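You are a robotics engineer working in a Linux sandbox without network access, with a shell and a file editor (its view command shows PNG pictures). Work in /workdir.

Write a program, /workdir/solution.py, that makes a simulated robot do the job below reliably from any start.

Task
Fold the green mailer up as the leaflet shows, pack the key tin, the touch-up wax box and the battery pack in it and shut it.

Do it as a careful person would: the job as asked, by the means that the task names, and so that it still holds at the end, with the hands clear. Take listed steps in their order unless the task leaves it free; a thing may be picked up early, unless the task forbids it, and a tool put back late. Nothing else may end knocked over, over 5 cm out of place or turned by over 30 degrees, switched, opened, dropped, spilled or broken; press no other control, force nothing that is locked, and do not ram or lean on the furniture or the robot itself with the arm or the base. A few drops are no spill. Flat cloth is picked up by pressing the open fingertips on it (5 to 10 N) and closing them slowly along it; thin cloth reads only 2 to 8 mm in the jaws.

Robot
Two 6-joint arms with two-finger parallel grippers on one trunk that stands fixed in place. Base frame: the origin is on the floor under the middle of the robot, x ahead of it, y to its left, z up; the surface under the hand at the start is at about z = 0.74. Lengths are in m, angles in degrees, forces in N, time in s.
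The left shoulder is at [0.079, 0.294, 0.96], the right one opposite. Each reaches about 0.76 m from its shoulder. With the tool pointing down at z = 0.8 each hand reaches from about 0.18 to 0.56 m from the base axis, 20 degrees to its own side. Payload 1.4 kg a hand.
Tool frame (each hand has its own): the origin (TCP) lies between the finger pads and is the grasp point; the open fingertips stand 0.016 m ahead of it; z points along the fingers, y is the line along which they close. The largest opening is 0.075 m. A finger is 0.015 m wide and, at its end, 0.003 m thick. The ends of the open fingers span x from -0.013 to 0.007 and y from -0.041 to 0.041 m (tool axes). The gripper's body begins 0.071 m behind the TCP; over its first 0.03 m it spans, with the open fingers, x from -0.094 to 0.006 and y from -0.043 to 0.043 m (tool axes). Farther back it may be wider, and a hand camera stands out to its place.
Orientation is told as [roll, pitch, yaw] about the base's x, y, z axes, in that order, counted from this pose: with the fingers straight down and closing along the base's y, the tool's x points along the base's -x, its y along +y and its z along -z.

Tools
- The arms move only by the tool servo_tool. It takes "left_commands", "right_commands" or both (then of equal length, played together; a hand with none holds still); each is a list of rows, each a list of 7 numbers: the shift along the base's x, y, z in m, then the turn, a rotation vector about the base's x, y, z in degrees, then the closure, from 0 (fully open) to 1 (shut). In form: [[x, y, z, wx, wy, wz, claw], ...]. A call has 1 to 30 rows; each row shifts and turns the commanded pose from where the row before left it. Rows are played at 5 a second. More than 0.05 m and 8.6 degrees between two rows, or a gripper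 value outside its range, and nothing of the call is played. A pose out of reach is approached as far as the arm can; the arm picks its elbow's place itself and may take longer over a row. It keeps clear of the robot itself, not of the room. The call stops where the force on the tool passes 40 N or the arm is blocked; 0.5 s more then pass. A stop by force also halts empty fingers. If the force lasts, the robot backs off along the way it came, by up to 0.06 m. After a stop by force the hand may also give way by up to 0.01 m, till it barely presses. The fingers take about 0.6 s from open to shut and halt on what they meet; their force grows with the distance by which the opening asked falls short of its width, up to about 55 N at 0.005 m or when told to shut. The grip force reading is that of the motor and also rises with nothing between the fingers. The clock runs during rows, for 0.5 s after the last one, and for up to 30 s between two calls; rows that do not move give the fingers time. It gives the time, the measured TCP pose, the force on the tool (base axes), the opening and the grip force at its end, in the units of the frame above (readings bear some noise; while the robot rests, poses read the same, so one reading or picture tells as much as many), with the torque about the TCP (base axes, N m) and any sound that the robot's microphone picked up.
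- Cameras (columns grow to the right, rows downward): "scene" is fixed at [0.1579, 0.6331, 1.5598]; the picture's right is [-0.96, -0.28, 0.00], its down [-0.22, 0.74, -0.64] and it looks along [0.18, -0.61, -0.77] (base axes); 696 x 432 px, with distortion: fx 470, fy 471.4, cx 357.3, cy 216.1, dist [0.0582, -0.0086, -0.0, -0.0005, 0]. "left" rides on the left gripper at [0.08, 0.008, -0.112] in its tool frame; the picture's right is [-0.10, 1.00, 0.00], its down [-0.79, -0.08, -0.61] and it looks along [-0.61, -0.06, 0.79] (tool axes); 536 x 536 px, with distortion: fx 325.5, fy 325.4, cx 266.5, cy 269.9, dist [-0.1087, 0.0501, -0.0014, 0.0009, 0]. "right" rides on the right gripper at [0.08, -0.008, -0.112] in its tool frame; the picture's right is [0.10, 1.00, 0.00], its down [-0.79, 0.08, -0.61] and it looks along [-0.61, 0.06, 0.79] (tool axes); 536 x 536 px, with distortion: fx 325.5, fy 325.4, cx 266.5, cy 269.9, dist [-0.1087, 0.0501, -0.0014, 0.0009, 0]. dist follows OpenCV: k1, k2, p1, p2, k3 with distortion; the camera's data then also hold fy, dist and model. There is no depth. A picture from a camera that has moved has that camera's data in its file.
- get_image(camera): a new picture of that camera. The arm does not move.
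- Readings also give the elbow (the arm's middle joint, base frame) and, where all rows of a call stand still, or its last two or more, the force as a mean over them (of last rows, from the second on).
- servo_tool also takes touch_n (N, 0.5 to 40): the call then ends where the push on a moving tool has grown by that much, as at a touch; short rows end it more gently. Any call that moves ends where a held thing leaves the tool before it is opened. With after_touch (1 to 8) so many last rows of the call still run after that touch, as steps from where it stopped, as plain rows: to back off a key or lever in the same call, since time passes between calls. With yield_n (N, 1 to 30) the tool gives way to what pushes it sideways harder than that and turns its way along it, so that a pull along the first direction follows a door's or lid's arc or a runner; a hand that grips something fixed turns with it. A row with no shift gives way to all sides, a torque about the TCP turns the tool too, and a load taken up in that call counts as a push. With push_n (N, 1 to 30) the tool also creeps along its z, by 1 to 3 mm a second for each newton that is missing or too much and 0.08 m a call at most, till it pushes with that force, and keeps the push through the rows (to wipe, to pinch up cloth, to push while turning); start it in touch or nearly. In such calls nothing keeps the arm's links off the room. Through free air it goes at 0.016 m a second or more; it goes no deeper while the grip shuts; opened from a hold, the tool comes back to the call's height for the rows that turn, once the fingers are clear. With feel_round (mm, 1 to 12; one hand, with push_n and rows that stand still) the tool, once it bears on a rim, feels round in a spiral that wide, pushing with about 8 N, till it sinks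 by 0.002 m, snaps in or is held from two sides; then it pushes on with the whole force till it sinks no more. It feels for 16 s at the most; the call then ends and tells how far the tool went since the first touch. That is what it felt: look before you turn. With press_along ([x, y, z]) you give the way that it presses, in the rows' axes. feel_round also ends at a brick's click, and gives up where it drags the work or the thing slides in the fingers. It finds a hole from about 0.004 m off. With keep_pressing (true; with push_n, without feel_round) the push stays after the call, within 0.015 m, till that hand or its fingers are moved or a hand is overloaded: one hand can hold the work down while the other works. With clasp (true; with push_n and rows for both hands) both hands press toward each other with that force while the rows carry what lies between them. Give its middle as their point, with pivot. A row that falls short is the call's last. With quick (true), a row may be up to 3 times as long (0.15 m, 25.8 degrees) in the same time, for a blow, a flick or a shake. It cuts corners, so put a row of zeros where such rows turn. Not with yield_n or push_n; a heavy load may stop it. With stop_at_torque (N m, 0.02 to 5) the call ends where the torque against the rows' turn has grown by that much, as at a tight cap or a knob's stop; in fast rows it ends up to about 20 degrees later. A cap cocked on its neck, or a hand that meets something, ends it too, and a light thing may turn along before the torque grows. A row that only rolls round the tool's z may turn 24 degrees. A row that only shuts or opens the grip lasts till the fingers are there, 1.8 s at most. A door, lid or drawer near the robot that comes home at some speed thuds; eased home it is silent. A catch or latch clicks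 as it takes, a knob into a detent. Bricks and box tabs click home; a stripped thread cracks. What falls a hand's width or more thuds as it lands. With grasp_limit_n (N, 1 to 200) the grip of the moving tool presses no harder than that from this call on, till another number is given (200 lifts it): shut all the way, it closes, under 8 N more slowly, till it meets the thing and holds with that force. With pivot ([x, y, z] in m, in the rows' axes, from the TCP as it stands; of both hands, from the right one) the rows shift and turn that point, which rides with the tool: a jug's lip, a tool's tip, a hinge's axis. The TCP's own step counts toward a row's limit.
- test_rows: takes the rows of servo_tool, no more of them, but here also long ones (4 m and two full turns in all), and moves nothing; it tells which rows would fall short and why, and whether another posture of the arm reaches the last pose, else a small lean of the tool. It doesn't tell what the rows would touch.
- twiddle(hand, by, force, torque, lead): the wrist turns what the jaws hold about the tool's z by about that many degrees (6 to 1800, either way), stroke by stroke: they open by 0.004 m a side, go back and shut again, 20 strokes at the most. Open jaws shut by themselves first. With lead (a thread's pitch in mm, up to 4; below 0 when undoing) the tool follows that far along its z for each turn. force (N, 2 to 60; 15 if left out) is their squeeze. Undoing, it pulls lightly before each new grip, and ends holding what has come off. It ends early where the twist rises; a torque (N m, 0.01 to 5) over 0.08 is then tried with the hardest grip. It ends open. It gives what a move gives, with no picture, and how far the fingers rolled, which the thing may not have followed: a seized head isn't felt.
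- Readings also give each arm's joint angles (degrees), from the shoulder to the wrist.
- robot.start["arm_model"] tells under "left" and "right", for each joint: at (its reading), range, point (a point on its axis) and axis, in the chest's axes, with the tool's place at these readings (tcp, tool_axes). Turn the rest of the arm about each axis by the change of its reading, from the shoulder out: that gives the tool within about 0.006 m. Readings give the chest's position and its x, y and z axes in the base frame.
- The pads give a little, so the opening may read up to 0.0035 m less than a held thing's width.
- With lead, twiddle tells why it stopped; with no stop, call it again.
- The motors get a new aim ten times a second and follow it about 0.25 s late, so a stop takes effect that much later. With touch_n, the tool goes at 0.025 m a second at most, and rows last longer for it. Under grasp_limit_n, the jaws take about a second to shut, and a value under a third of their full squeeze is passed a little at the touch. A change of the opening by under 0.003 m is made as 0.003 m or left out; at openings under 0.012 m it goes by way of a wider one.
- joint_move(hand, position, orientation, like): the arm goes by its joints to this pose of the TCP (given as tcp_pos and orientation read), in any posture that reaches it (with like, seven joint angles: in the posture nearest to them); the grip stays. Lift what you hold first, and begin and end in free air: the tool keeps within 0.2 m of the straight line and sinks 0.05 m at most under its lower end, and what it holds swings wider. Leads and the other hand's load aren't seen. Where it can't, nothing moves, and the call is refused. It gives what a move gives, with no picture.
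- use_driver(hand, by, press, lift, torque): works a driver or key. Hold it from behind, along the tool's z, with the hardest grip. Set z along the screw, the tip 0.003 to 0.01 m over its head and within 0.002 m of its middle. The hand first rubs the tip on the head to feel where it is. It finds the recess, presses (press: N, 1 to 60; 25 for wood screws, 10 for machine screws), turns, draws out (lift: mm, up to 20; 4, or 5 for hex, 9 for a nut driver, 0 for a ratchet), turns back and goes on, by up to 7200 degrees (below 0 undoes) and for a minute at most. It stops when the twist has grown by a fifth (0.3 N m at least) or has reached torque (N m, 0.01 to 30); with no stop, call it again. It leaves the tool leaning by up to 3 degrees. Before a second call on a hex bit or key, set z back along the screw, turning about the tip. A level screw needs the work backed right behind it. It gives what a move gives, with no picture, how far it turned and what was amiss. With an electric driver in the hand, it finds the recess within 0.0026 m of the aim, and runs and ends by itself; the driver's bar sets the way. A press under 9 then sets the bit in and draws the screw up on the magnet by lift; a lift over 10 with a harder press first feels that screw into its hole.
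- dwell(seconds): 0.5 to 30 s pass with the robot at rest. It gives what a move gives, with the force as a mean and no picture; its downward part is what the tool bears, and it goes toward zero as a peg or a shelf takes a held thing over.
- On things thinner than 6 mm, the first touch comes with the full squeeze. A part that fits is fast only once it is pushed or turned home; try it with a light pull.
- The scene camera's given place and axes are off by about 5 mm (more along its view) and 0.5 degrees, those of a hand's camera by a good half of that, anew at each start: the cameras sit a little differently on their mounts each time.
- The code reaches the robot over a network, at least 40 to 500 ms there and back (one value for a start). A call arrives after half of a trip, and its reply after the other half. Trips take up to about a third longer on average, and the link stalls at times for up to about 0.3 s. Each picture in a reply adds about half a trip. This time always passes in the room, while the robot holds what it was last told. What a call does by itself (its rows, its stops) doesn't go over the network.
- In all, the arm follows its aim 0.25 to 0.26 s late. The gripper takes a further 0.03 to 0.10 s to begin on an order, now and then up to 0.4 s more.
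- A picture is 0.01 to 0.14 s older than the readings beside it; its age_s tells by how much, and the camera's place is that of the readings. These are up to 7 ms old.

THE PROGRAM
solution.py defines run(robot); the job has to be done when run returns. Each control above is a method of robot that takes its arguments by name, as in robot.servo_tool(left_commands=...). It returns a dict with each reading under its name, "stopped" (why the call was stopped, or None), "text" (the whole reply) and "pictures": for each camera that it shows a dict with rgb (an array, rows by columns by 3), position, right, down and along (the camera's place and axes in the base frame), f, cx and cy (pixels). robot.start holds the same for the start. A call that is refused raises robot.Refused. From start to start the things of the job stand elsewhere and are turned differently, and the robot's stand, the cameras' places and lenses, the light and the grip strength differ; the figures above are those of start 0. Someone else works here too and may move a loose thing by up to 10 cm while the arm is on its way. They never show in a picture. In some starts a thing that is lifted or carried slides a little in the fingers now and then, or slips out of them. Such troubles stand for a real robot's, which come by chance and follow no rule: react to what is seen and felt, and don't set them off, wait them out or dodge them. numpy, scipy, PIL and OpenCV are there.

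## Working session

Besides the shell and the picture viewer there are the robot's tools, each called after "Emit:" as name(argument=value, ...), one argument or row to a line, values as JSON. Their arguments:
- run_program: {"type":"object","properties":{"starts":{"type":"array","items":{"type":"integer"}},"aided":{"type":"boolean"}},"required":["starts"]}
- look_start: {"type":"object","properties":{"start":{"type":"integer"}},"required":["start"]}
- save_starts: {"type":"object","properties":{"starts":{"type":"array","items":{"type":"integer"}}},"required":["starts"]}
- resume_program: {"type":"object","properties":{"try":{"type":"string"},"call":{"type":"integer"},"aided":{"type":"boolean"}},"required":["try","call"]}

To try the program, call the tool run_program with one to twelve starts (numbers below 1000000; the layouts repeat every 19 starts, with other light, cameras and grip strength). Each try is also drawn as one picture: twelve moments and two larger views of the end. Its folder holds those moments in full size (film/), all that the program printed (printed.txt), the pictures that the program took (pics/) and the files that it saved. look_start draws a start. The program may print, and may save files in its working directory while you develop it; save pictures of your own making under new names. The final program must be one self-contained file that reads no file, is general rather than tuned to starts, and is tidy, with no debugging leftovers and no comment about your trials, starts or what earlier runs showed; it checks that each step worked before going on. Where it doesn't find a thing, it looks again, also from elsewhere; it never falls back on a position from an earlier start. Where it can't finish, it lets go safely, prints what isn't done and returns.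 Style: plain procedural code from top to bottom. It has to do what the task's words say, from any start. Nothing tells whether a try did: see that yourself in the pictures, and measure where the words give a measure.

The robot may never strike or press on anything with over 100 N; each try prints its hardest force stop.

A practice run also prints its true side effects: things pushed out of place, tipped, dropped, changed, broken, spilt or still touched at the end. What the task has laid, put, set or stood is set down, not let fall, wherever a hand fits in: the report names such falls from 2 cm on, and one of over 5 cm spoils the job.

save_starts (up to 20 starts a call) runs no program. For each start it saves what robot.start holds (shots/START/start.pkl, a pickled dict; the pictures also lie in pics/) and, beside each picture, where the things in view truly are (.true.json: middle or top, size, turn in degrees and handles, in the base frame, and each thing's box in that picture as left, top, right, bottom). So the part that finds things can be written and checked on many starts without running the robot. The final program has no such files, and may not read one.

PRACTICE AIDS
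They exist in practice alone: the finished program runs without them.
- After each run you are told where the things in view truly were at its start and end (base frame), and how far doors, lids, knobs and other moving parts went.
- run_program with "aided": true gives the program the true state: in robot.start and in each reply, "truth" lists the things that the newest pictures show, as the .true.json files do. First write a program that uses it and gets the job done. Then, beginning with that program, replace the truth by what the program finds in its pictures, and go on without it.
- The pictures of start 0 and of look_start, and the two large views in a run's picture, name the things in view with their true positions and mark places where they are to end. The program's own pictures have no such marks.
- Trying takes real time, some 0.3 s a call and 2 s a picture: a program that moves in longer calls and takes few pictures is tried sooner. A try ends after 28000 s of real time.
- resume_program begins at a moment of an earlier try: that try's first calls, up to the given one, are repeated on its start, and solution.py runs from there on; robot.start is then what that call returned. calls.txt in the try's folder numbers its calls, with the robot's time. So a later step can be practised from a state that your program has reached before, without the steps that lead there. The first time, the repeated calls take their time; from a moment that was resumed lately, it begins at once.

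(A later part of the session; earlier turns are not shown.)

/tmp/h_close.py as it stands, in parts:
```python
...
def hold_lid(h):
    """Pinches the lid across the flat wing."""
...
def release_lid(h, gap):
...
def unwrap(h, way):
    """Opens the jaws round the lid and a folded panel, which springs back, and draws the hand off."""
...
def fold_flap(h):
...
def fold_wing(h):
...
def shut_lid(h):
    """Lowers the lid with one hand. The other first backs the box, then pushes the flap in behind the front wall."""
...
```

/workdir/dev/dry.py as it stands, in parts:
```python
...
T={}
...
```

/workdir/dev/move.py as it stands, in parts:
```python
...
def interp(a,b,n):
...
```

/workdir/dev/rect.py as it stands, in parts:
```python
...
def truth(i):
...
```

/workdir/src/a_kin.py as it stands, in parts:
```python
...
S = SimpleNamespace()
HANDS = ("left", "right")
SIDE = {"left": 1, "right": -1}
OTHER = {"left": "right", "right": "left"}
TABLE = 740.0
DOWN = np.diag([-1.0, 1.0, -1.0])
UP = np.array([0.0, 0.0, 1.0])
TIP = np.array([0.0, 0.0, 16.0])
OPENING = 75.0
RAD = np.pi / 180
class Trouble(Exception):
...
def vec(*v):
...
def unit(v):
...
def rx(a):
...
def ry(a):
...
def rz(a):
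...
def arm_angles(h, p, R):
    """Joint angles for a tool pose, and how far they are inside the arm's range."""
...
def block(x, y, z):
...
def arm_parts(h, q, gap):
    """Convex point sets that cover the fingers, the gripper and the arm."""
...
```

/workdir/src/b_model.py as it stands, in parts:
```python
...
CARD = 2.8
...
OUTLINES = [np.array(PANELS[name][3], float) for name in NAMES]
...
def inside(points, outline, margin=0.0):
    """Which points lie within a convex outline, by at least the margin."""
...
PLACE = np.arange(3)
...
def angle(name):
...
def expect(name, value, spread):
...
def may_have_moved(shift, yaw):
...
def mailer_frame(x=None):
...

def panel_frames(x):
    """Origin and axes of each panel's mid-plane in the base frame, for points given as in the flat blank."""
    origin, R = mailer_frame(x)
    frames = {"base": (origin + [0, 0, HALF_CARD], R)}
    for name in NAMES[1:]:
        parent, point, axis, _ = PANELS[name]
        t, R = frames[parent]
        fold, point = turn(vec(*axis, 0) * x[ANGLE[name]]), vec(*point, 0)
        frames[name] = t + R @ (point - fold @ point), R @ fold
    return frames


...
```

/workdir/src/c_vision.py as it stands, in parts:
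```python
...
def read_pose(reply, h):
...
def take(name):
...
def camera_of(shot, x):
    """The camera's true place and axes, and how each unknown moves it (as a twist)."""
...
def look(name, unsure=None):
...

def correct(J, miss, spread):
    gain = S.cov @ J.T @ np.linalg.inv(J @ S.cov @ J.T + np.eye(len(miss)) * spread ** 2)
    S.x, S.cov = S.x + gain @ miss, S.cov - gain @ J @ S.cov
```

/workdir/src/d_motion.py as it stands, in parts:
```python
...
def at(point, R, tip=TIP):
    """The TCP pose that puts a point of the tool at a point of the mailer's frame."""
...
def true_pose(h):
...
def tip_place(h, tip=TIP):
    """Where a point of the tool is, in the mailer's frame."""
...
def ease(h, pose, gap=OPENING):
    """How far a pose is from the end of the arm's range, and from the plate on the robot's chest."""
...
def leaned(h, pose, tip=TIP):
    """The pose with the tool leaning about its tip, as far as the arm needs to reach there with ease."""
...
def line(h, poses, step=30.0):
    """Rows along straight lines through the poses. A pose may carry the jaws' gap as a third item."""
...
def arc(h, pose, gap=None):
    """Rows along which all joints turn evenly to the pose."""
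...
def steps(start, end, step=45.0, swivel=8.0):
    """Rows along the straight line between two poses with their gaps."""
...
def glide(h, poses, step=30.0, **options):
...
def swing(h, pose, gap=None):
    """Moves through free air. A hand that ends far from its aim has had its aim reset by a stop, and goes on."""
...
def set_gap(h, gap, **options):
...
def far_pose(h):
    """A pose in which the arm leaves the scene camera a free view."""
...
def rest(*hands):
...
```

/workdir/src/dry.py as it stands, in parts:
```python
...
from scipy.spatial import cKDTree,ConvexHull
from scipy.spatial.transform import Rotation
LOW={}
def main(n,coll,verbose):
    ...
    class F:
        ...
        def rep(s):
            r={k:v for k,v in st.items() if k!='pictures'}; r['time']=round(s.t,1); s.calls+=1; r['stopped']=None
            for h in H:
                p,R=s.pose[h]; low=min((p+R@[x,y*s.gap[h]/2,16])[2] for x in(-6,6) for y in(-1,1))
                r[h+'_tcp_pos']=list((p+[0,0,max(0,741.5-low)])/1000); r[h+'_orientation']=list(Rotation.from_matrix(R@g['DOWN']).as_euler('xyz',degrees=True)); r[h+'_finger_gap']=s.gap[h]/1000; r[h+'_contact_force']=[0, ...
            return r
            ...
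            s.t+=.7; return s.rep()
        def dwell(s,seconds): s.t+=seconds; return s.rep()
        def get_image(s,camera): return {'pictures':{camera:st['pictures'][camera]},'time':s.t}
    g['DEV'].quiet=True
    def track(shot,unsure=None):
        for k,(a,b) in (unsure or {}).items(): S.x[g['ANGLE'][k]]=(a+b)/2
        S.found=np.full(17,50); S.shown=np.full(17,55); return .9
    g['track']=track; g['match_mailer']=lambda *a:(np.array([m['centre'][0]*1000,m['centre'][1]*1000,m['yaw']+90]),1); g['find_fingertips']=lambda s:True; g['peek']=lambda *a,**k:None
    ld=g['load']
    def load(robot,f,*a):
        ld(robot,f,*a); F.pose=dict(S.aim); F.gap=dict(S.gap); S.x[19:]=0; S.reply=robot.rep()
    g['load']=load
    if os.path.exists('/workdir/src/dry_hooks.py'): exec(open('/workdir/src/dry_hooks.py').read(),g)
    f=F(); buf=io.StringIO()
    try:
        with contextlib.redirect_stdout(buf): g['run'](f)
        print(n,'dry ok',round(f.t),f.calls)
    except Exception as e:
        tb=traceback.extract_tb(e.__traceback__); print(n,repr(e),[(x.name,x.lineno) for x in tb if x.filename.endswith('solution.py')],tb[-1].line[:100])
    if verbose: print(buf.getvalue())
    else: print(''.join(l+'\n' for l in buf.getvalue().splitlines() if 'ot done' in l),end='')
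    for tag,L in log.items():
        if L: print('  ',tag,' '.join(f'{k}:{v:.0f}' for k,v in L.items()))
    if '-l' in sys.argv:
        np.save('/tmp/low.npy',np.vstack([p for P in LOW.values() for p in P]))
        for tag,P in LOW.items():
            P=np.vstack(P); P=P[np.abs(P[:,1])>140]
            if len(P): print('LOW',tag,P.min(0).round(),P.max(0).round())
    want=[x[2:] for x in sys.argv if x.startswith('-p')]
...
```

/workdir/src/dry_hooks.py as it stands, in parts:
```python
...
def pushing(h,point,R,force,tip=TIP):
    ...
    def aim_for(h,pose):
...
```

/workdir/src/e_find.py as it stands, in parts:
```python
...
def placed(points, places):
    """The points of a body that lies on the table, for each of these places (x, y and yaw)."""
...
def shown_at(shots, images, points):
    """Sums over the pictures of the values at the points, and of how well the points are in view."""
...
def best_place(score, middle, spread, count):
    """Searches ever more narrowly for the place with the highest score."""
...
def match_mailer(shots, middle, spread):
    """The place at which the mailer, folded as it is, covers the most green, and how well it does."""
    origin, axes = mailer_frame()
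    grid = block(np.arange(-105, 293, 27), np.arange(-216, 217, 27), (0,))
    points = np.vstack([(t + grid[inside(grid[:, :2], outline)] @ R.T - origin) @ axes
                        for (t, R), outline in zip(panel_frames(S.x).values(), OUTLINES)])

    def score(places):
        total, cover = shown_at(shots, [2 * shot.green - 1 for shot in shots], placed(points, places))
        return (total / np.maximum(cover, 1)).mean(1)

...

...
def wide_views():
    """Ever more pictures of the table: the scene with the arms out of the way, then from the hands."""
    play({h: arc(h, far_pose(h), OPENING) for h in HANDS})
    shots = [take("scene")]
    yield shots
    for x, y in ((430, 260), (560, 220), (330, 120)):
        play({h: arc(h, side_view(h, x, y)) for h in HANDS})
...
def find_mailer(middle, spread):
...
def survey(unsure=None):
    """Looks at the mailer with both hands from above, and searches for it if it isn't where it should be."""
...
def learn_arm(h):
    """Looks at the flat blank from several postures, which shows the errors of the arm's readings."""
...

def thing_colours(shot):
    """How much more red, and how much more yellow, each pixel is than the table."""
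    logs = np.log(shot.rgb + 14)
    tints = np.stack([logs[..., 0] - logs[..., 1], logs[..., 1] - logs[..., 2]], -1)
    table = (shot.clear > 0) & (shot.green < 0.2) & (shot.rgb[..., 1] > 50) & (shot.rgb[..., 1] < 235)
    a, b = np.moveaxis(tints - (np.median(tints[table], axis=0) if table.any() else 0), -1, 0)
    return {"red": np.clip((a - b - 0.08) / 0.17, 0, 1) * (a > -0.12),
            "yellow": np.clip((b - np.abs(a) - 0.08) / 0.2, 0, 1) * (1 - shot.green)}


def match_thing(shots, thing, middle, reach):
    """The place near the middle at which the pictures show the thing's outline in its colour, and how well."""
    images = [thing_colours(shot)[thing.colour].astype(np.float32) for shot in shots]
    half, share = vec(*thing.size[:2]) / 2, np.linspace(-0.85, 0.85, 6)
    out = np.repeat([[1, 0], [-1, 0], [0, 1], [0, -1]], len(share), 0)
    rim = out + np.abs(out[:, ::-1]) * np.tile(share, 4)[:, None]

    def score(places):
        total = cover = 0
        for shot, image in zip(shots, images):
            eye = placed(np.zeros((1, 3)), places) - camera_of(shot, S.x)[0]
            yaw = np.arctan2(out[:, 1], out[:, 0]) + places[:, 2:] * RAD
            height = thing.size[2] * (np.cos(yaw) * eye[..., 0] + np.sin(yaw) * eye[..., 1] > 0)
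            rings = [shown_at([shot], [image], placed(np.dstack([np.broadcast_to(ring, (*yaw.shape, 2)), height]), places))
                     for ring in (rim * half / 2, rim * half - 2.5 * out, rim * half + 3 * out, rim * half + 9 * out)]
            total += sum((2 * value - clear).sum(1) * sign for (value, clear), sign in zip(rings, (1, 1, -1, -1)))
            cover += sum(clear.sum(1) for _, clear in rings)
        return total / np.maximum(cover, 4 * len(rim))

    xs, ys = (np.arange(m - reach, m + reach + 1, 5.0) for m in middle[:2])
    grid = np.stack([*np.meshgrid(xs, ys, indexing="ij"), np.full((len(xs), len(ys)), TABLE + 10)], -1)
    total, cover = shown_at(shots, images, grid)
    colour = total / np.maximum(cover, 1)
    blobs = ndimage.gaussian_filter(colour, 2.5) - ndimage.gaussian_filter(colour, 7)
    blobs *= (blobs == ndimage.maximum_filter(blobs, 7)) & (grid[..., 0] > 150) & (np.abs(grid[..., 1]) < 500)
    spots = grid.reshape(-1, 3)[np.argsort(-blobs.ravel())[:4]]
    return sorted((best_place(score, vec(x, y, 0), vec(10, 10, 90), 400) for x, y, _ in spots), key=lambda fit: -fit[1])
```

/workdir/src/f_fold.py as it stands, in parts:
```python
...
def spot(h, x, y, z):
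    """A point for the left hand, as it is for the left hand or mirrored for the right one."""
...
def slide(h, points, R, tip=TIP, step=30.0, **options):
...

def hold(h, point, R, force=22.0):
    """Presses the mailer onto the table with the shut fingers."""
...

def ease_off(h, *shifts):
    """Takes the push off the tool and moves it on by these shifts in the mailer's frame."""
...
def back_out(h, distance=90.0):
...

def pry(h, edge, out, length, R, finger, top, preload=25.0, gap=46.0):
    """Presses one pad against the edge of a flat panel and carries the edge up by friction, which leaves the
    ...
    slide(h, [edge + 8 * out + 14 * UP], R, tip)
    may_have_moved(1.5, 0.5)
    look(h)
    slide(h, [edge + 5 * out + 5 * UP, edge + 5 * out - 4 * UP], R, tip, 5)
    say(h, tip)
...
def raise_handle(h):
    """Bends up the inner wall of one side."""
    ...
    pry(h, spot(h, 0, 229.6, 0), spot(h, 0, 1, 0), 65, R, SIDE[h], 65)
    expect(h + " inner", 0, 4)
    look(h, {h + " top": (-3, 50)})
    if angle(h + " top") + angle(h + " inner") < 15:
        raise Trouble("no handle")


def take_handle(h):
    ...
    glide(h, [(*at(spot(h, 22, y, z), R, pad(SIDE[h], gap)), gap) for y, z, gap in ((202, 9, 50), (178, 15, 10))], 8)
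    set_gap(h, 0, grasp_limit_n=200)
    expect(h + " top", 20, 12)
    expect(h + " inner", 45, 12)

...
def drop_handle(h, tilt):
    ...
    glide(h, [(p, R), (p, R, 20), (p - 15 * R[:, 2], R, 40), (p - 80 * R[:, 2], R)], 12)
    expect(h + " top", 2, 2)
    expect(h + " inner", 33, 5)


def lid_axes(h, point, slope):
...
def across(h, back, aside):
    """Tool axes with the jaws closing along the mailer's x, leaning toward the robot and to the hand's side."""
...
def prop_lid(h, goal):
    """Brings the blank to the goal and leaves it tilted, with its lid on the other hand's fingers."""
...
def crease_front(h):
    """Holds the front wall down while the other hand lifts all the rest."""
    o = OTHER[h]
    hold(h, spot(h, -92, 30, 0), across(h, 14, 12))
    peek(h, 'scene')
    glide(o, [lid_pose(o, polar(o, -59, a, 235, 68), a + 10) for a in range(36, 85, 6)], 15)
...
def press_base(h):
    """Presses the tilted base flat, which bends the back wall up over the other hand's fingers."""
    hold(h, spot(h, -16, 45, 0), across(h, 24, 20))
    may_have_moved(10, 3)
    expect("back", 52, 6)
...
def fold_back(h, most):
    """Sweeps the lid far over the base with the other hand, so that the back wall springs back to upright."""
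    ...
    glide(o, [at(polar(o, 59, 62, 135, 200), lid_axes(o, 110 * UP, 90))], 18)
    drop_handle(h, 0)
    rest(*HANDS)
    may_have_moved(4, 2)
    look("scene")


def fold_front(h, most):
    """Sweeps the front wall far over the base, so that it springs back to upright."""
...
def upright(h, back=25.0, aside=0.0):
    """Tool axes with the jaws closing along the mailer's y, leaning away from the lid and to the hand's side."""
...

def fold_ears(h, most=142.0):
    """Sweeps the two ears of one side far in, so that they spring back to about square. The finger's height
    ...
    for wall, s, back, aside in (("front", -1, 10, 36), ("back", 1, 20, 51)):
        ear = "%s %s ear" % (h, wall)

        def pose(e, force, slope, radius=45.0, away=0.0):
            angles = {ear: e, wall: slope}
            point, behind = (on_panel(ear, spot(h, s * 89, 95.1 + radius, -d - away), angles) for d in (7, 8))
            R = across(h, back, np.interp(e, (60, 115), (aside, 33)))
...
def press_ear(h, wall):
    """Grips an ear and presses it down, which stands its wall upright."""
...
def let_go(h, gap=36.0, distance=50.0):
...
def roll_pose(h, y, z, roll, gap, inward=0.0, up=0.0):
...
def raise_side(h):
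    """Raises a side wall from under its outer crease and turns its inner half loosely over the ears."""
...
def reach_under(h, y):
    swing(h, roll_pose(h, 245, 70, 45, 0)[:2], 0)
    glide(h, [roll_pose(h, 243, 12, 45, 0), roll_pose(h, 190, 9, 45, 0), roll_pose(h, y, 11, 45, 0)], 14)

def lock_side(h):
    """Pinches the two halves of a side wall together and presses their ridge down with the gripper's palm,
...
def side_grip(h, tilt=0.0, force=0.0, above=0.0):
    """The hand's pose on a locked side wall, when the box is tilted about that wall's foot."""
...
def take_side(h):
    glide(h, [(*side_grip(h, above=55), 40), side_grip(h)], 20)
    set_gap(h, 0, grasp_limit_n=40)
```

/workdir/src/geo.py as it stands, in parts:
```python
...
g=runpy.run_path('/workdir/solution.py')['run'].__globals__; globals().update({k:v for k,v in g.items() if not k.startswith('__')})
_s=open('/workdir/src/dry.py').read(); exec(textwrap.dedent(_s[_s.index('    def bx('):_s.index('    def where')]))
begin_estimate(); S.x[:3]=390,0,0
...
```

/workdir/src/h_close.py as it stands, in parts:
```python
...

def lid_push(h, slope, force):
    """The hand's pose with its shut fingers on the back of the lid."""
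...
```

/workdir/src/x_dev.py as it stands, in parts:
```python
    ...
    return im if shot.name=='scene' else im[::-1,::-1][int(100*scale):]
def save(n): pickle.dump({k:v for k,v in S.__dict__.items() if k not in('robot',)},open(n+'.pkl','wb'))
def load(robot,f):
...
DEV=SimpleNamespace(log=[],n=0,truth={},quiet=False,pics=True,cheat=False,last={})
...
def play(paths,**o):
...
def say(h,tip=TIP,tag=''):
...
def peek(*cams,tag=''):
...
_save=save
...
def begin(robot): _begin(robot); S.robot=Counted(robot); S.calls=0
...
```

View /workdir/v/a.png

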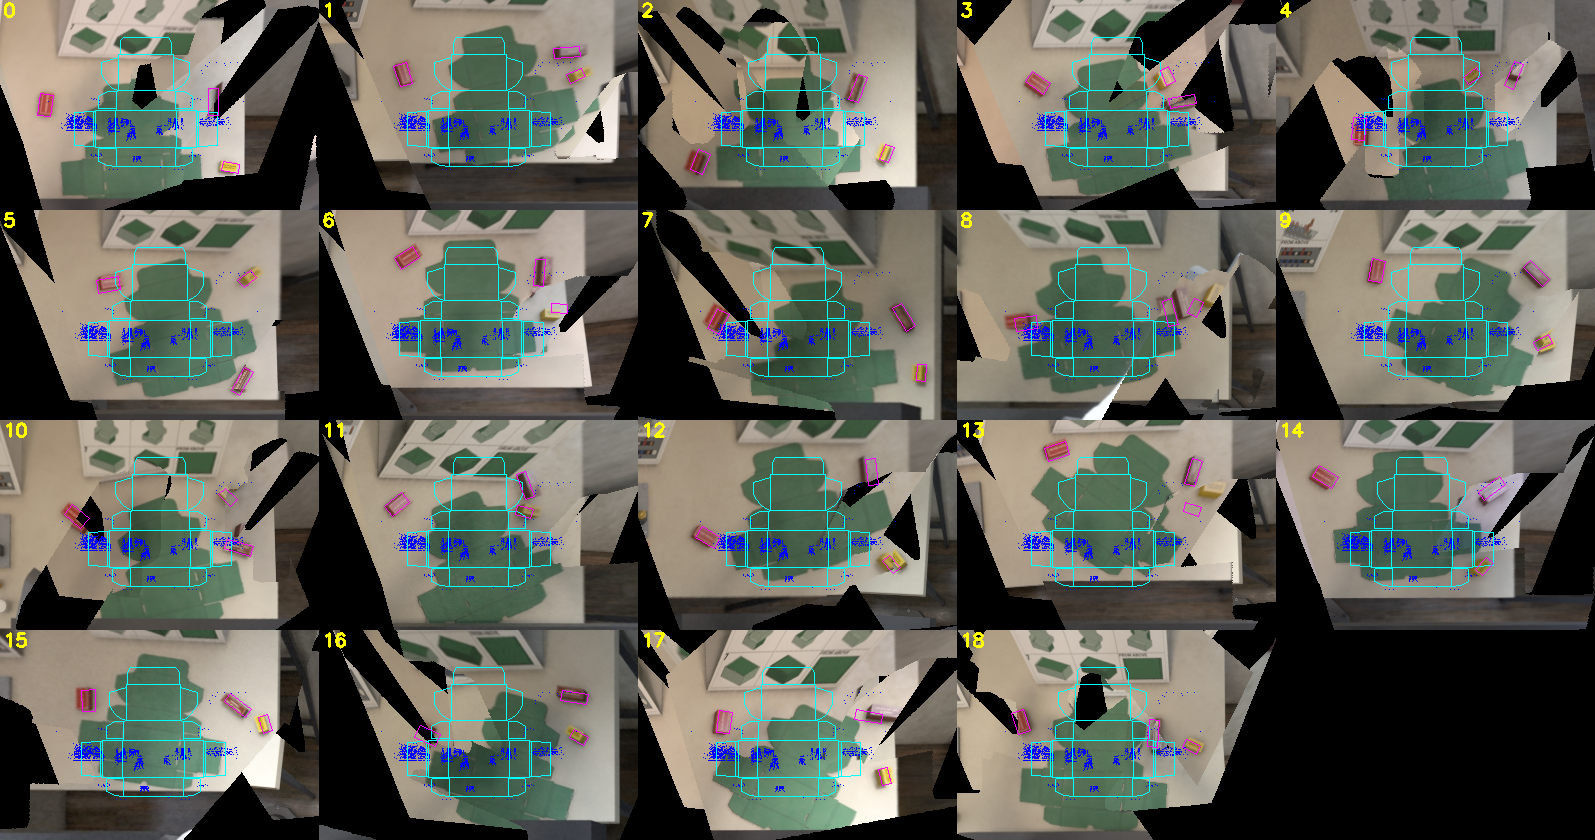

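```bash
cd /workdir/src; python3 - <<'E'
s=open('f_fold.py').read()
old=s[s.index('def hold('):s.index('def ease_off')]
new='''def hover(h, point, R):
    """Brings the shut fingers over a point of the mailer. Gives the tool axes, leaned as far as the arm needs."""
    R = mailer_frame()[1].T @ leaned(h, at(point, R))[1]
    swing(h, at(point + vec(-30, 0, 95), R), 0)
    return R


def press(h, point, R, force):
    point = vec(*point[:2], CARD + 3)
    glide(h, [at(point + vec(-14, 0, 37), R), at(point + 9 * UP, R)]
          + [pushing(h, point, R, -UP * force * k) for k in (0, 0.15, 0.4, 0.7, 1)], 20)
    say(h)
    if tip_place(h)[2] > 22:
        raise Trouble("the %s hand could not press the mailer down" % h)
    may_have_moved(3, 1)


def hold(h, point, R, force=22.0):
    """Presses the mailer onto the table with the shut fingers."""
    R = hover(h, point, R)
    confirm(h)
    press(h, point, R, force)
    return R


'''
s=s.replace(old,new)
s=s.replace('''def pry(h, edge''','''def slide_blank(goal):
    """Slides the flat blank to the goal under the fingers of both hands."""
    start = S.x[PLACE].copy()
    points = {h: spot(h, np.clip(365 - (start[0] + goal[0]) / 2, -40, 95), 74, CARD + 3) for h in HANDS}
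    axes = {h: hold(h, points[h], upright(h, 10, 14), 13) for h in HANDS}
    poses = {h: [] for h in HANDS}
    for k in np.linspace(0, 1, 9)[:-1]:
        S.x[PLACE] = start + (goal - start) * k
        before = {h: at(points[h], axes[h])[0] for h in HANDS}
        S.x[PLACE] = start + (goal - start) * (k + 0.125)
        for h in HANDS:
            way = mailer_frame()[1].T @ unit(at(points[h], axes[h])[0] - before[h])
            poses[h].append(pushing(h, points[h], axes[h], 4 * way - 13 * UP))
    play({h: line(h, poses[h], 60) for h in HANDS})
    say('left'); say('right')
    play({h: line(h, [true_pose(h), (true_pose(h)[0] + 70 * UP, true_pose(h)[1])]) for h in HANDS})
    may_have_moved(15, 5)


def pry(h, edge''')
s=s.replace('''    may_have_moved(1.5, 0.5)
    look(h)
''','''    may_have_moved(1.5, 0.5)
    confirm(h)
''')
s=s.replace('''    expect(h + " inner", 0, 4)
    look(h, {h + " top": (-3, 50)})
    if angle(h + " top") + angle(h + " inner") < 15:
        raise Trouble("no handle")
''','''    expect(h + " top", 2, 2)
    look(h, {h + " inner": (-3, 50)})
    back_out(OTHER[h])
''')
s=s.replace('''    hold(h, spot(h, -92, 30, 0), across(h, 14, 12))
''','''    point = spot(h, -92, 30, 0)
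    press(h, point, hover(h, point, across(h, 14, 12)), 22)
''')
s=s.replace('''    hold(h, spot(h, -16, 45, 0), across(h, 24, 20))
''','''    point = spot(h, -16, 45, 0)
    press(h, point, hover(h, point, across(h, 24, 20)), 22)
''')
s=s.replace('''    drop_handle(h, 0)
    rest(*HANDS)
    may_have_moved(4, 2)
    look("scene")
''','''    drop_handle(h, 0)
''')
s=s.replace('''def fold_ears(h, most=142.0):''','''def fold_ears(h, most, enough):''').replace('''        ear = "%s %s ear" % (h, wall)

        def pose(e, force''','''        ear = "%s %s ear" % (h, wall)
        if angle(ear) >= enough:
            continue

        def pose(e, force''')
s+='''

def shift_box(h, goal):
    """Slides the folded box to the goal by one of its side walls."""
    take_side(h)
    start, poses = S.x[PLACE].copy(), []
    for k in np.linspace(0, 1, 6):
        S.x[PLACE] = start + (goal - start) * k
        poses.append(side_grip(h))
    glide(h, poses, 12)
    let_go(h, 36, 70)
    may_have_moved(4, 2)


def roll_first_side(h):
    o = OTHER[h]
    hold(o, spot(o, 0, 40, 0), upright(o, 25, 5))
    reach_under(h, 178)
    raise_side(h)
    say(h); peek(h)
    back_out(o, 100)
    press_ear(o, "front")
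    let_go(o)
    press_ear(o, "back")
    lock_side(h)
    let_go(o, 36, 70)
    let_go(h, 36, 70)


def roll_second_side(h):
    """The other hand tips the box by the finished side wall, so that this one gets under the flat one."""
    o = OTHER[h]
    take_side(o)
    glide(o, [side_grip(o, tilt) for tilt in (5, 10, 15, 20)], 10)
    reach_under(h, 168)
    glide(o, [side_grip(o, tilt) for tilt in (15, 10, 5, 0)] + [side_grip(o, 0, 12)], 10)
    raise_side(h)
    say(h); peek(h)
    lock_side(h)
    let_go(h, 36, 70)
    let_go(o, 36, 70)
'''
s=s.replace('''    glide(h, [(*side_grip(h, above=55), 40), side_grip(h)], 20)
''','''    swing(h, side_grip(h, above=80), 40)
    confirm(h)
    glide(h, [side_grip(h, above=55), side_grip(h)], 20)
''')
s=s.replace('''    swing(h, roll_pose(h, 245, 70, 45, 0)[:2], 0)
''','''    swing(h, roll_pose(h, 245, 70, 45, 0)[:2], 0)
''')
open('f_fold.py','w').write(s)

s=open('c_vision.py').read()
s=s.replace('''def correct(J''','''def confirm(h):
    """Looks with a hand that is about to touch the mailer."""
    before = S.x[PLACE].copy()
    if look(h) < 0.25 or np.linalg.norm(S.x[:2] - before[:2]) > 35:
        raise Trouble("the mailer is not where it was")


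def correct(J''')
open('c_vision.py','w').write(s)

s=open('e_find.py').read()
old=s[s.index('def thing_colours'):]
new='''def thing_colours(shot):
    """How much more red, and how much more yellow, each pixel is than the table."""
    logs = np.log(shot.rgb + 14)
    tints = np.stack([logs[..., 0] - logs[..., 1], logs[..., 1] - logs[..., 2]], -1)
    table = (shot.clear > 0) & (shot.green < 0.2) & (shot.rgb[..., 1] > 50) & (shot.rgb[..., 1] < 235)
    a, b = np.moveaxis(tints - (np.median(tints[table], axis=0) if table.any() else 0), -1, 0)
    maps = {"red": np.clip((a - b - 0.08) / 0.17, 0, 1) * (a > -0.12),
            "yellow": np.clip((b - np.abs(a) - 0.08) / 0.2, 0, 1) * (1 - shot.green)}
    return {colour: ndimage.grey_closing(image.astype(np.float32), 5) for colour, image in maps.items()}


def match_outline(shots, images, size, near):
    """The place near this one at which a block of this size covers the colour best, and how well it does."""
    half, share = vec(*size[:2]) / 2, np.linspace(-0.85, 0.85, 6)
    out = np.repeat([[1, 0], [-1, 0], [0, 1], [0, -1]], len(share), 0)
    rim = out + np.abs(out[:, ::-1]) * np.tile(share, 4)[:, None]

    def score(places):
        total = cover = 0
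        for shot, image in zip(shots, images):
            eye = placed(np.zeros((1, 3)), places) - camera_of(shot, S.x)[0]
            yaw = np.arctan2(out[:, 1], out[:, 0]) + places[:, 2:] * RAD
            height = size[2] * (np.cos(yaw) * eye[..., 0] + np.sin(yaw) * eye[..., 1] > 0)
            rings = [shown_at([shot], [image], placed(np.dstack([np.broadcast_to(ring, (*yaw.shape, 2)), height]), places))
                     for ring in (rim * half / 2, rim * half - 2.5 * out, rim * half + 3 * out, rim * half + 9 * out)]
            total += sum((2 * value - clear).sum(1) * sign for (value, clear), sign in zip(rings, (1, 1, -1, -1)))
            cover += sum(clear.sum(1) for _, clear in rings)
        return total / np.maximum(cover, 4 * len(rim))

    return best_place(score, vec(*near, 0), vec(12, 12, 90), 500)


def spot_thing(shots, thing, middle, reach):
    """Looks round the middle for the thing's colour, and takes the patch that has its outline rather than that
    of another thing. Tells whether there is one."""
    images = [thing_colours(shot)[thing.colour] for shot in shots]
    xs, ys = (np.arange(m - reach, m + reach + 1, 5.0) for m in middle[:2])
    grid = np.stack([*np.meshgrid(xs, ys, indexing="ij"), np.full((len(xs), len(ys)), TABLE + 10)], -1)
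    total, cover = shown_at(shots, images, grid)
    colour = total / np.maximum(cover, 1)
    patches = ndimage.gaussian_filter(colour, 2.5) - ndimage.gaussian_filter(colour, 7)
    patches *= (patches == ndimage.maximum_filter(patches, 7)) & (grid[..., 0] > 150) & (np.abs(grid[..., 1]) < 480)
    best = 0.62
    for i in np.argsort(-patches.ravel())[:min(4, (patches > 0.08).sum())]:
        fits = [(*match_outline(shots, images, size, grid.reshape(-1, 3)[i, :2]), size, other)
                for other in S.things if other.colour == thing.colour for size in other.ways_to_lie]
        place, score, size, which = max(fits, key=lambda fit: fit[1] - 0.004 * fit[2][2])
        note(thing, fits)
        if which is thing and score > best:
            best, thing.place, thing.size = score, place, size
    return best > 0.62


def find_things(things):
    for shots in wide_views():
        things = [thing for thing in things if not spot_thing(shots, thing, vec(450, 0), 480)]
        if not things:
            return shots
    raise Trouble("the %s was not found" % things[0].name)
'''
s=s.replace(old,new)
open('e_find.py','w').write(s)
E
cat > g_pack.py <<'E'


# ---------------------------------------------------------------- moving and packing the things

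GRIP_HEIGHT = 6.5
LEAN = 25.0


def list_things():
    """Each thing with its size, its colour, and its place across the box with the hand's roll there."""
    return [SimpleNamespace(name=name, size=size, ways_to_lie=[size], colour=colour, slot=slot, roll=roll, place=None)
            for name, size, colour, slot, roll in (("key tin", (70, 42, 16), "red", 48, 8),
                                                   ("touch-up wax box", (85, 32, 16), "red", -52, -8),
                                                   ("battery pack", (52, 30, 18), "yellow", -4, 0))]


def in_mailer_frame(points):
    origin, axes = mailer_frame()
    return (points - origin) @ axes


def footprint(size, places):
    return placed(block(*(np.linspace(-0.5, 0.5, 4) * length for length in size[:2]), (0,)), np.atleast_2d(places))


def clearance(h, pose):
    """About how far the hand and the arm are from the standing parts of the mailer."""
    card = card_points(S.x, 12)
    card = card[card[:, 2] > TABLE + 12]
    hulls = [ConvexHull(part).equations for part in arm_parts(h, arm_angles(h, *pose)[0], OPENING)[:7]]
    return min((card @ faces[:, :3].T + faces[:, 3]).max(1).min(initial=99) for faces in hulls)


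def grip_pose(place, size, lean):
    R = rz(place[2]) @ ry(-lean) @ DOWN
    return vec(*place[:2], TABLE + max(GRIP_HEIGHT, size[2] - 14)) - R @ TIP, R


def best_grip(h, place, size):
    """The way round and the lean with which a hand takes a thing best, and the room that leaves."""
    grips = []
    for half_turn in (0, 180):
        for lean in (LEAN, LEAN - 12, LEAN + 9):
            p, R = grip_pose(place + [0, 0, half_turn], size, lean)
            room = min(ease(h, (p, R)), ease(h, (p + 80 * UP, R)), clearance(h, (p, R)) - 8)
            grips.append((min(room, 12) - abs(lean - LEAN) / 3 + room / 50, half_turn, lean))
    return max(grips)


def hand_for(thing):
    return "left" if thing.place[1] > np.clip(S.x[1], -20, 20) else "right"


def look_closely(h, thing):
    """Corrects a thing's place from the hand over it. Tells how far it lay from where it was taken to be."""
    before = thing.place
    if not spot_thing([take(h)], thing, before, 130):
        raise Trouble("the %s is not where it was" % thing.name)
    thing.place[2] = before[2] + (thing.place[2] - before[2] + 90) % 180 - 90
    return np.linalg.norm(thing.place - before)


def pull_closer(h, thing):
    """Draws a thing that can't be gripped where it lies toward an easier place, under the shut fingers."""
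    way = vec(S.x[0] + 120, S.x[1] + 260 * SIDE[h], 0) - vec(*thing.place[:2], 0)
    way *= min(1, 70 / np.linalg.norm(way))
    R = rz(np.arctan2(thing.place[1] - 300 * SIDE[h], thing.place[0] - 60) / RAD) @ ry(-10) @ DOWN
    top = lambda: vec(*thing.place[:2], TABLE + thing.size[2] + 1)
    R = leaned(h, (top() - R @ TIP, R))[1]
    swing(h, (top() + 90 * UP - R @ TIP, R), OPENING)
    look_closely(h, thing)
    origin, axes = mailer_frame()
    glide(h, [(top() + 25 * UP - R @ TIP, R, 0)] + [
        pushing(h, in_mailer_frame(top() + k * way), axes.T @ R, (pull * unit(way) - force * UP) @ axes)
        for k, pull, force in ((0, 0, 0), (0, 0, 5), (0, 0, 10), (0.1, 3, 10), (1, 3, 10))], 10)
    say(h)
    ease_off(h, 70 * UP)
    thing.place = thing.place + 0.8 * way
    set_gap(h, OPENING)
    look_closely(h, thing)


def pick(h, thing):
    """Takes a thing across its width and lifts it clear of the others. Gives the hand's lean."""
    for _ in range(6):
        room, half_turn, lean = best_grip(h, thing.place, thing.size)
        if room < 0:
            pull_closer(h, thing)
            continue
        thing.place[2] += half_turn
        p, R = grip_pose(thing.place, thing.size, lean)
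        swing(h, (p + 80 * UP, R), OPENING)
        if look_closely(h, thing) < 12:
            break
    else:
        raise Trouble("the %s can't be gripped where it lies" % thing.name)
    p, R = grip_pose(thing.place, thing.size, lean)
    glide(h, [(p + 30 * UP, R, min(thing.size[1] + 30, OPENING)), (p, R)], 15)
    set_gap(h, 0, grasp_limit_n=25)
    say(h)
    S.carried = thing
    carry(h, line(h, [(p + 40 * UP, R)], 15))
    return lean


def carry(h, rows):
    """Moves with a thing in the jaws, and checks that it is still there."""
    thing, done = S.carried, play({h: rows})
    if abs(S.reply[h + "_finger_gap"] * 1000 + 1 - thing.size[1]) > 5:
        length, width, height = thing.ways_to_lie[0]
        thing.ways_to_lie[1:] = (length, height, width), (width, height, length)
        S.carried = None
        raise Trouble("the %s is not held" % thing.name)
    if not done:
        raise Trouble("the hand was stopped with the %s" % thing.name)


def release(h):
    set_gap(h, S.carried.size[1] + 8)
    S.carried = None


def in_the_way(size, places, route):
    """Which places of a thing the blank touches on its route, or the hands at their work on it."""
    points, hit = footprint(size, places), False
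    for start, end in zip(route, route[1:]):
        for place in np.linspace(start, end, 8):
            x, y, _ = np.moveaxis((points - [*place[:2], 0]) @ rz(place[2]), -1, 0)
            lid = end is not route[-1] or np.array_equal(place, start)
            hit |= (np.abs(y) < np.interp(x, (-137, -136, -76, -75, 75, 76, 235, 236, 305, 306),
                                          (-1, 164, 164, 244, 244, 164, 156, 100, 100, -1))) & (lid | (x < 165))
    for place, sides in ((route[1], (1,)), (route[2], (1, -1))):
        x, y, _ = np.moveaxis(points - [*place[:2], 0], -1, 0)
        hit |= (np.abs(x - 5) < 52) & np.isin(np.sign(y), sides) & (np.abs(y) < (290 if len(sides) == 1 else 325))
    return hit.any(1)


def free_place(h, thing, route, shots):
    """The nearest place on bare table at which a thing is out of the way and easy to take again."""
    goal = route[-1]
    places = block(np.arange(290, 591, 10.0), goal[1] + SIDE[h] * np.arange(205, 381, 10.0), (0,))
    known = np.vstack([card_points(S.x, 12)] + [footprint(other.size, other.place)[0] for other in S.things])
    points = footprint(vec(*thing.size) + 16, places)
    beyond = np.maximum(np.maximum(known.min(0) - points, points - known.max(0))[..., :2].max((1, 2)), 0)
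    cost = np.linalg.norm(places[:, :2] - thing.place[:2], axis=1) + 3 * beyond + 999 * in_the_way(thing.size, places, route)
    for other in S.things:
        if other is not thing:
            apart = np.abs(footprint(other.size, other.place)[0, :, None, :2] - places[:, :2]) - vec(*thing.size[:2]) / 2
            cost += 20 * np.maximum(-(apart - [14, 30]).max(2).min(0), 0)
    total, cover = shown_at(shots, [shot.rgb[..., 0] for shot in shots], points)
    brightness = total / np.maximum(cover, 1e-3)
    cost += 60 * ((brightness < 0.4 * np.median(brightness)) & (cover > 0.5)).sum(1)
    for place in places[np.argsort(cost)]:
        if best_grip(h, place, thing.size)[0] > 4:
            return place
    raise Trouble("there is no room for the %s" % thing.name)


def set_aside(thing, route, shots):
    h = hand_for(thing)
    lean = pick(h, thing)
    place = free_place(h, thing, route, shots)
    p, R = grip_pose(place, thing.size, lean)
    carry(h, arc(h, (p + 40 * UP, R)))
    carry(h, line(h, [(p + 10 * UP, R)], 15) + steps((*aim_for(h, (p + 10 * UP, R)), 0), (*aim_for(h, (p - 2 * UP, R)), 0), 5))
    release(h)
    thing.place = place
    glide(h, [(p + 25 * UP, R), (p + 80 * UP, R, OPENING)], 20)
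    look_closely(h, thing)
    swing(h, far_pose(h))


def is_packed(thing):
    x, y, _ = in_mailer_frame(vec(*thing.place[:2], TABLE))
    return abs(x) < 50 and abs(y) < 80


def pack(thing):
    h = hand_for(thing)
    swing(OTHER[h], far_pose(OTHER[h]))
    lean = pick(h, thing)
    R = rx(thing.roll) @ ry(-(lean + LEAN) / 2) @ DOWN
    point = vec(3, thing.slot, CARD + max(GRIP_HEIGHT, thing.size[2] - 14) + thing.size[1] / 2 * abs(np.sin(thing.roll * RAD)))
    p, axes = true_pose(h)
    out = max(265 - abs(in_mailer_frame(p)[1]), 0)
    carry(h, line(h, [(p + mailer_frame()[1] @ spot(h, 0, out, 0), axes)]))
    carry(h, arc(h, at(spot(h, -15, 250, 55), R)))
    carry(h, line(h, [at(spot(h, -20, 170, 98), R), at(vec(-20, thing.slot, 98), R)]))
    look(h)
    carry(h, line(h, [at(point + vec(-8, 0, 62), R), at(point + 12 * UP, R)], 20))
    carry(h, line(h, [at(point - 2 * UP, R)], 5))
    say(h)
    release(h)
    slide(h, [point + 25 * UP, vec(-20, thing.slot * 0.8, 95)], R, step=25)
    origin, axes = mailer_frame()
    thing.place = vec(*(origin + axes @ point)[:2], S.x[2])
    set_gap(h, OPENING)
    spot_thing([take(h)], thing, thing.place, 60)
    slide(h, [spot(h, -25, 200, 115)], R)
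E
python3 - <<'E'
s=open('/workdir/src/b_model.py').read()
s+='''

def card_points(x, spacing):
    """Points spread evenly over the whole mailer, in the base frame."""
    grid = block(np.arange(-118, 293, spacing), np.arange(-226 // spacing + 1, 226 // spacing + 1) * spacing, (0,))
    return np.vstack([t + grid[inside(grid[:, :2], outline)] @ R.T
                      for (t, R), outline in zip(panel_frames(x).values(), OUTLINES)])
'''
open('/workdir/src/b_model.py','w').write(s)
s=open('/workdir/src/e_find.py').read()
old=s[s.index('    origin, axes = mailer_frame()\n    grid = block'):s.index('    def score(places):\n        total, cover = shown_at(shots, [2')]
s=s.replace(old,'    points = in_mailer_frame(card_points(S.x, 27))\n\n')
open('/workdir/src/e_find.py','w').write(s)
s=open('/workdir/src/g_pack.py').read()
f=s[s.index('def in_mailer_frame'):s.index('def footprint')]
open('/workdir/src/g_pack.py','w').write(s.replace(f,''))
s=open('/workdir/src/b_model.py').read()
open('/workdir/src/b_model.py','w').write(s.replace('def panel_frames',f+'def panel_frames'))
s=open('/workdir/src/d_motion.py').read()
s=s.replace('''    origin, axes = mailer_frame()
    return axes.T @ (p + R @ tip - origin)''','''    return in_mailer_frame(p + R @ tip)''')
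open('/workdir/src/d_motion.py','w').write(s)
s=open('/workdir/src/a_kin.py').read()
open('/workdir/src/a_kin.py','w').write(s.replace('from scipy.spatial.transform','from scipy.spatial import ConvexHull\nfrom scipy.spatial.transform'))
E
cat > z_run.py <<'E'


# ---------------------------------------------------------------- the job

def withdraw():
    """Sets down what is carried, and takes both hands off the mailer."""
    for h in HANDS:
        S.aim[h] = read_pose(S.reply, h)
        p, R = S.aim[h]
        if S.carried and S.gap[h] == 0 and S.reply[h + "_finger_gap"] > 0.01:
            play({h: steps((p, R, 0), (vec(*p[:2], TABLE + 20), R, 0), 10)}, touch_n=8)
            release(h)
            p, R = S.aim[h]
        if p[2] < TABLE + 200:
            gap = max(S.gap[h], S.reply[h + "_finger_gap"] * 1000 + 18)
            away = 50 * UP - 50 * R[:, 2] if R[2, 2] < -0.6 else -90 * R[:, 2]
            play({h: [(p, R, gap)] * 3 + steps((p, R, gap), (p + away, R, gap), 20)})
    S.carried = None


def achieve(aim, is_done, step, check, tries=3):
    """Does a step and checks it, till its aim is reached."""
    for attempt in range(tries + 1):
        if is_done():
            stage(aim)
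            return
        if attempt < tries:
            try:
                step(attempt)
            except Trouble as trouble:
                print("%s: %s" % (aim, trouble))
                withdraw()
                may_have_moved(8, 3)
            check()
    raise Trouble(aim)


def near(goal, shift, yaw):
    return np.linalg.norm(S.x[:2] - goal[:2]) < shift and abs(S.x[2] - goal[2]) < yaw


def make_room(goal):
    """Sets aside the things that lie in the way, and squares the blank up on the table."""
    squared = vec(np.clip(S.x[0], 295, goal[0]), goal[1], 0)

    def blocking():
        return [thing for thing in S.things if in_the_way(thing.size, thing.place, (S.x[PLACE], squared, goal))]

    def clear(attempt):
        for thing in blocking():
            set_aside(thing, (S.x[PLACE], squared, goal), S.views)

    def check():
        find_things(S.things)
        track(S.views[:1])

    check()
    achieve("making room round the mailer", lambda: not blocking(), clear, check, 5)
    achieve("squaring the blank up", lambda: near(squared, 18, 6), lambda attempt: slide_blank(squared), survey, 4)


def fold_walls(goal):
    h, o = "left", "right"
    achieve("bending a side up to hold it by", lambda: angle(h + " inner") > 15, lambda attempt: raise_handle(h),
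            lambda: survey({h + " inner": (-3, 50)}))

    def raise_back(attempt):
        prop_lid(h, goal)
        crease_front(h)
        press_base(h)
        fold_back(h, 159)

    achieve("raising the back wall", lambda: angle("back") > 68, raise_back,
            lambda: survey({"back": (0, 110), "front": (0, 60)}), 1)
    achieve("raising the front wall", lambda: angle("front") > 68, lambda attempt: fold_front(h, 153 + 3 * attempt),
            lambda: survey({"front": (20, 110)}))


def fold_sides():
    for h in ("right", "left"):
        ears = h + " front ear", h + " back ear"

        def fold(attempt):
            hold(OTHER[h], spot(h, 0, -40, 0), upright(OTHER[h], 27, 10))
            fold_ears(h, 142 + 4 * attempt, 60)
            back_out(OTHER[h])

        achieve("folding the %s ears in" % h, lambda: min(map(angle, ears)) >= 60, fold,
                lambda: survey({ear: (-5, 105) for ear in ears}))
    for h, roll in (("right", roll_first_side), ("left", roll_second_side)):
        achieve("locking the %s side" % h, lambda: angle(h + " outer") > 80, lambda attempt: roll(h),
                lambda: survey({h + " outer": (0, 94)}), 1)


def pack_things():
    find_things(S.things)
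    for thing in S.things:
        achieve("packing the " + thing.name, lambda: is_packed(thing), lambda attempt: pack(thing),
                lambda: is_packed(thing) or find_things([thing]), 4)
    survey()


def shut_box():
    goal = vec(380, 8, 0)
    achieve("squaring the box up", lambda: near(goal, 18, 5), lambda attempt: shift_box("right", goal), survey)
    achieve("folding the flap", lambda: angle("flap") > 75, lambda attempt: fold_flap("left"),
            lambda: survey({"flap": (0, 120)}))
    wings = "left wing", "right wing"
    achieve("folding the wings", lambda: min(map(angle, wings)) > 80, lambda attempt: fold_wings(),
            lambda: survey({wing: (0, 120) for wing in wings}), 1)
    achieve("shutting the lid", lambda: angle("lid") > 84, lambda attempt: shut_lid("left"),
            lambda: survey({"lid": (-10, 94)}), 1)


def run(robot):
    begin(robot)
    S.things = list_things()
    try:
        find_mailer(vec(370, 0, 0), vec(230, 260, 180))
        for h in HANDS:
            learn_arm(h)
        goal = vec(np.clip(S.x[0] - 15, 390, 410), np.clip(S.x[1], 15, 50), 0)
        make_room(goal)
        fold_walls(goal)
        fold_sides()
        pack_things()
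        shut_box()
        print("The mailer is folded, packed and shut.")
    except (Trouble, robot.Refused) as trouble:
        print("Not done: %s, and what comes after it." % trouble)
        withdraw()
E
python3 - <<'E'
s=open('/workdir/src/h_close.py').read()
s=s.replace('''def lid_push(''','''def fold_wings():
    """One hand holds the lid while the other folds its wing, and then by that wing's pinch."""
    hold_lid("right")
    fold_wing("left")
    release_lid("right", 40)
    fold_wing("right")
    for h in HANDS:
        unwrap(h, spot(h, 0, 110, 20))


def lid_push(''')
s=s.replace('''    set_gap(h, 0, grasp_limit_n=200)
    say(h); peek(h)
    expect(panel, 95, 6)''','''    set_gap(h, 8, grasp_limit_n=200)
    say(h); peek(h)
    expect(panel, 95, 6)''')
open('/workdir/src/h_close.py','w').write(s)
s=open('/workdir/src/e_find.py').read()
s=s.replace('''    shots = [take("scene")]
    yield shots
''','''    S.views = shots = [take("scene")]
    yield shots
''').replace("            return shots\n","            return\n")
open('/workdir/src/e_find.py','w').write(s)
s=open('/workdir/src/x_dev.py').read()
s+='''
import builtins
def print(*a,**k):
    if getattr(DEV,'dry',0) or not DEV.pics or not os.path.isdir('/workdir/src') and 0: return builtins.print(*a,**k)
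    with open('log.txt','a') as f: builtins.print(*a,**k,file=f)
def stage(aim):
    print('== DONE',aim,'t',S.reply['time'],'call',S.calls); _save('c%d'%S.calls) if DEV.pics else 0
def note(thing,fits):
    t=DEV.truth.get(thing.name); p=max(fits,key=lambda f:f[1])
    if p[1]>.45 and p[3] is thing: print('   ',thing.name[:3],np.round(p[0]).astype(int),' '.join(f'{f[1]:.2f}' for f in fits),*([np.round([t['centre'][0]*1000,t['centre'][1]*1000,t['yaw']]).astype(int)] if t else []))
'''
s=s.replace("if k not in('robot',)}","if k not in('robot','views')}")
open('/workdir/src/x_dev.py','w').write(s)
s=open('/workdir/src/dry.py').read()
s=s.replace("        for k,(a,b) in (unsure or {}).items(): S.x[g['ANGLE'][k]]=(a+b)/2\n","""        for k,(a,b) in (unsure or {}).items():
            S.x[g['ANGLE'][k]]={'inner':33,'back':82,'front':80 if b>70 else 36,'ear':75,'outer':90,'flap':97,'wing':95,'lid':90}[k.split()[-1]]
""")
s=s.replace("    ld=g['load']","""    def spot_thing(shots,thing,middle,reach):
        if thing.place is None: t=T[thing.name]; thing.place=np.array([t['centre'][0]*1000,t['centre'][1]*1000,t['yaw']])
        else: thing.place=thing.place.copy()
        return True
    g['spot_thing']=spot_thing
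    ld=g['load']""")
s=s.replace("r[h+'_finger_gap']=s.gap[h]/1000;","r[h+'_finger_gap']=max(s.gap[h],S.carried.size[1] if getattr(S,'carried',0) else 0)/1000;")
s=s.replace("if 'ot done' in l)","if 'ot done' in l or ': ' in l or 'DRY' in l)")
open('/workdir/src/dry.py','w').write(s)
s=open('/workdir/src/dry_hooks.py').read()
s+='''
_sa,_pc,_sb=set_aside,pull_closer,slide_blank
def set_aside(t,*a):
    p=t.place.copy(); _sa(t,*a); print('DRY aside',t.name[:3],p.round(),t.place.round())
def pull_closer(h,t):
    p=t.place.copy(); _pc(h,t); print('DRY pull',t.name[:3],p.round(),t.place.round())
'''
open('/workdir/src/dry_hooks.py','w').write(s)
E
./mk.sh z_run.py; time python3 dry.py all 2>&1 | cut -c1-200
```

```text
/workdir/solution.py:1370: RuntimeWarning: divide by zero encountered in scalar divide
  way *= min(1, 70 / np.linalg.norm(way))
/workdir/solution.py:39: RuntimeWarning: invalid value encountered in divide
  return np.asarray(v, float) / np.linalg.norm(v)
0 dry ok 532 262
DRY aside key [465. 377.  -8.] [490. 365.   0.]
DRY aside tou [ 475. -162.   -1.] [ 490. -215.    0.]
DRY aside bat [ 265. -217.   80.] [ 380. -295.    0.]
1 dry ok 371 172
DRY aside bat [ 559. -300.  115.] [ 570. -270.    0.]
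packing the touch-up wax box: a place is out of the right hand's reach
packing the touch-up wax box: a place is out of the right hand's reach
packing the touch-up wax box: a place is out of the right hand's reach
packing the touch-up wax box: a place is out of the right hand's reach
Not done: packing the touch-up wax box, and what comes after it.
   raise_back>prop_lid[swing(o, lid_pose(o, spot(o, 150, ] r range:2
2 dry ok 508 245
DRY pull key [283. 321. 159.] [337. 306. 159.]
DRY aside key [283. 321. 159.] [510. 241.   0.]
DRY pull bat [ 311. -276.  158.] [ 366. -264.  158.]
3 dry ok 559 267
DRY aside tou [ 478. -200.   99.] [ 510. -230.    0.]
DRY aside bat [ 559. -153. -157.] [ 590. -190.    0.]
DRY pull key [ 537.  262. -125.] [ 515.  272. -125.]
DRY pull key [ 515.  272. -125.] [ 511.  274. -125.]
DRY pull key [ 511.  274. -125.] [ 510.  275. -125.]
DRY pull key [ 510.  275. -125.] [ 510.  275. -125.]
DRY pull key [ 510.  275. -125.] [ 510.  275. -125.]
DRY pull key [ 510.  275. -125.] [ 510.  275. -125.]
packing the key tin: the key tin can't be gripped where it lies
DRY pull key [ 510.  275. -125.] [ 510.  275. -125.]
DRY pull key [ 510.  275. -125.] [ 510.  275. -125.]
DRY pull key [ 510.  275. -125.] [ 510.  275. -125.]
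DRY pull key [ 510.  275. -125.] [ 510.  275. -125.]
DRY pull key [ 510.  275. -125.] [ 510.  275. -125.]
DRY pull key [ 510.  275. -125.] [ 510.  275. -125.]
packing the key tin: the key tin can't be gripped where it lies
DRY pull key [ 510.  275. -125.] [ 510.  275. -125.]
DRY pull key [ 510.  275. -125.] [ 510.  275. -125.]
DRY pull key [ 510.  275. -125.] [ 510.  275. -125.]
DRY pull key [ 510.  275. -125.] [ 510.  275. -125.]
DRY pull key [ 510.  275. -125.] [ 510.  275. -125.]
DRY pull key [ 510.  275. -125.] [ 510.  275. -125.]
packing the key tin: the key tin can't be gripped where it lies
DRY pull key [ 510.  275. -125.] [ 510.  275. -125.]
DRY pull key [ 510.  275. -125.] [ 510.  275. -125.]
DRY pull key [ 510.  275. -125.] [ 510.  275. -125.]
DRY pull key [ 510.  275. -125.] [ 510.  275. -125.]
DRY pull key [ 510.  275. -125.] [ 510.  275. -125.]
DRY pull key [ 510.  275. -125.] [ 510.  275. -125.]
packing the key tin: the key tin can't be gripped where it lies
Not done: packing the key tin, and what comes after it.
4 dry ok 516 247
DRY aside key [389. 256.  -6.] [570. 230.   0.]
DRY aside bat [ 558. -108.  126.] [ 590. -190.    0.]
5 dry ok 532 255
DRY aside key [561. 175. -81.] [560. 220.   0.]
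DRY pull tou [ 254. -253.  150.] [ 307. -271.  150.]
DRY pull tou [ 307. -271.  150.] [ 360. -288.  150.]
DRY aside tou [ 254. -253.  150.] [ 490. -310.    0.]
6 dry ok 490 231
DRY pull key [649. 240. -57.] [597. 261. -57.]
   pick>pull_closer[swing(h, (top() + 90 * UP - R @ TI] l range:4
7 dry ok 505 242
DRY aside key [444. 263. -27.] [510. 260.   0.]
DRY pull bat [ 281. -386.  176.] [ 329. -357.  176.]
8 dry ok 522 253
DRY aside key [437. 300.  98.] [510. 295.   0.]
DRY aside tou [ 473. -161.   15.] [ 520. -165.    0.]
9 dry ok 498 238
DRY aside bat [ 377. -333.  -64.] [ 340. -340.    0.]
10 dry ok 496 238
DRY aside tou [ 393. -243. -107.] [ 490. -280.    0.]
11 dry ok 514 247
DRY aside tou [ 592. -139.   19.] [ 580. -190.    0.]
DRY aside bat [ 508. -135.   75.] [ 500. -190.    0.]
12 dry ok 460 232
DRY aside key [425. 297.  59.] [510. 300.   0.]
DRY aside bat [ 340. -290. -138.] [ 330. -290.    0.]
raising the back wall: a place is out of the right hand's reach
13 dry ok 345 153
DRY pull key [701. 202. -72.] [654. 232. -72.]
packing the key tin: a place is out of the left hand's reach
packing the key tin: a place is out of the left hand's reach
packing the key tin: a place is out of the left hand's reach
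packing the key tin: a place is out of the left hand's reach
Not done: packing the key tin, and what comes after it.
   pick>pull_closer[swing(h, (top() + 90 * UP - R @ TI] l range:2
14 dry ok 504 244
DRY aside bat [ 332. -146.  -42.] [ 330. -215.    0.]
   pack>pick[swing(h, (p + 80 * UP, R), OPENING] r range:1
15 dry ok 490 234
16 dry ok 373 172
DRY aside key [462. 174.  67.] [510. 220.   0.]
packing the touch-up wax box: a place is out of the right hand's reach
packing the touch-up wax box: a place is out of the right hand's reach
packing the touch-up wax box: a place is out of the right hand's reach
packing the touch-up wax box: a place is out of the right hand's reach
Not done: packing the touch-up wax box, and what comes after it.
17 dry ok 503 244
DRY aside bat [ 334. -269. -168.] [ 330. -305.    0.]
18 dry ok 519 253
DRY aside tou [ 470. -107.  175.] [ 510. -155.    0.]
DRY aside bat [ 427. -229. -115.] [ 480. -225.    0.]
real	0m42.686s
user	0m42.425s
sys	0m0.356s
```

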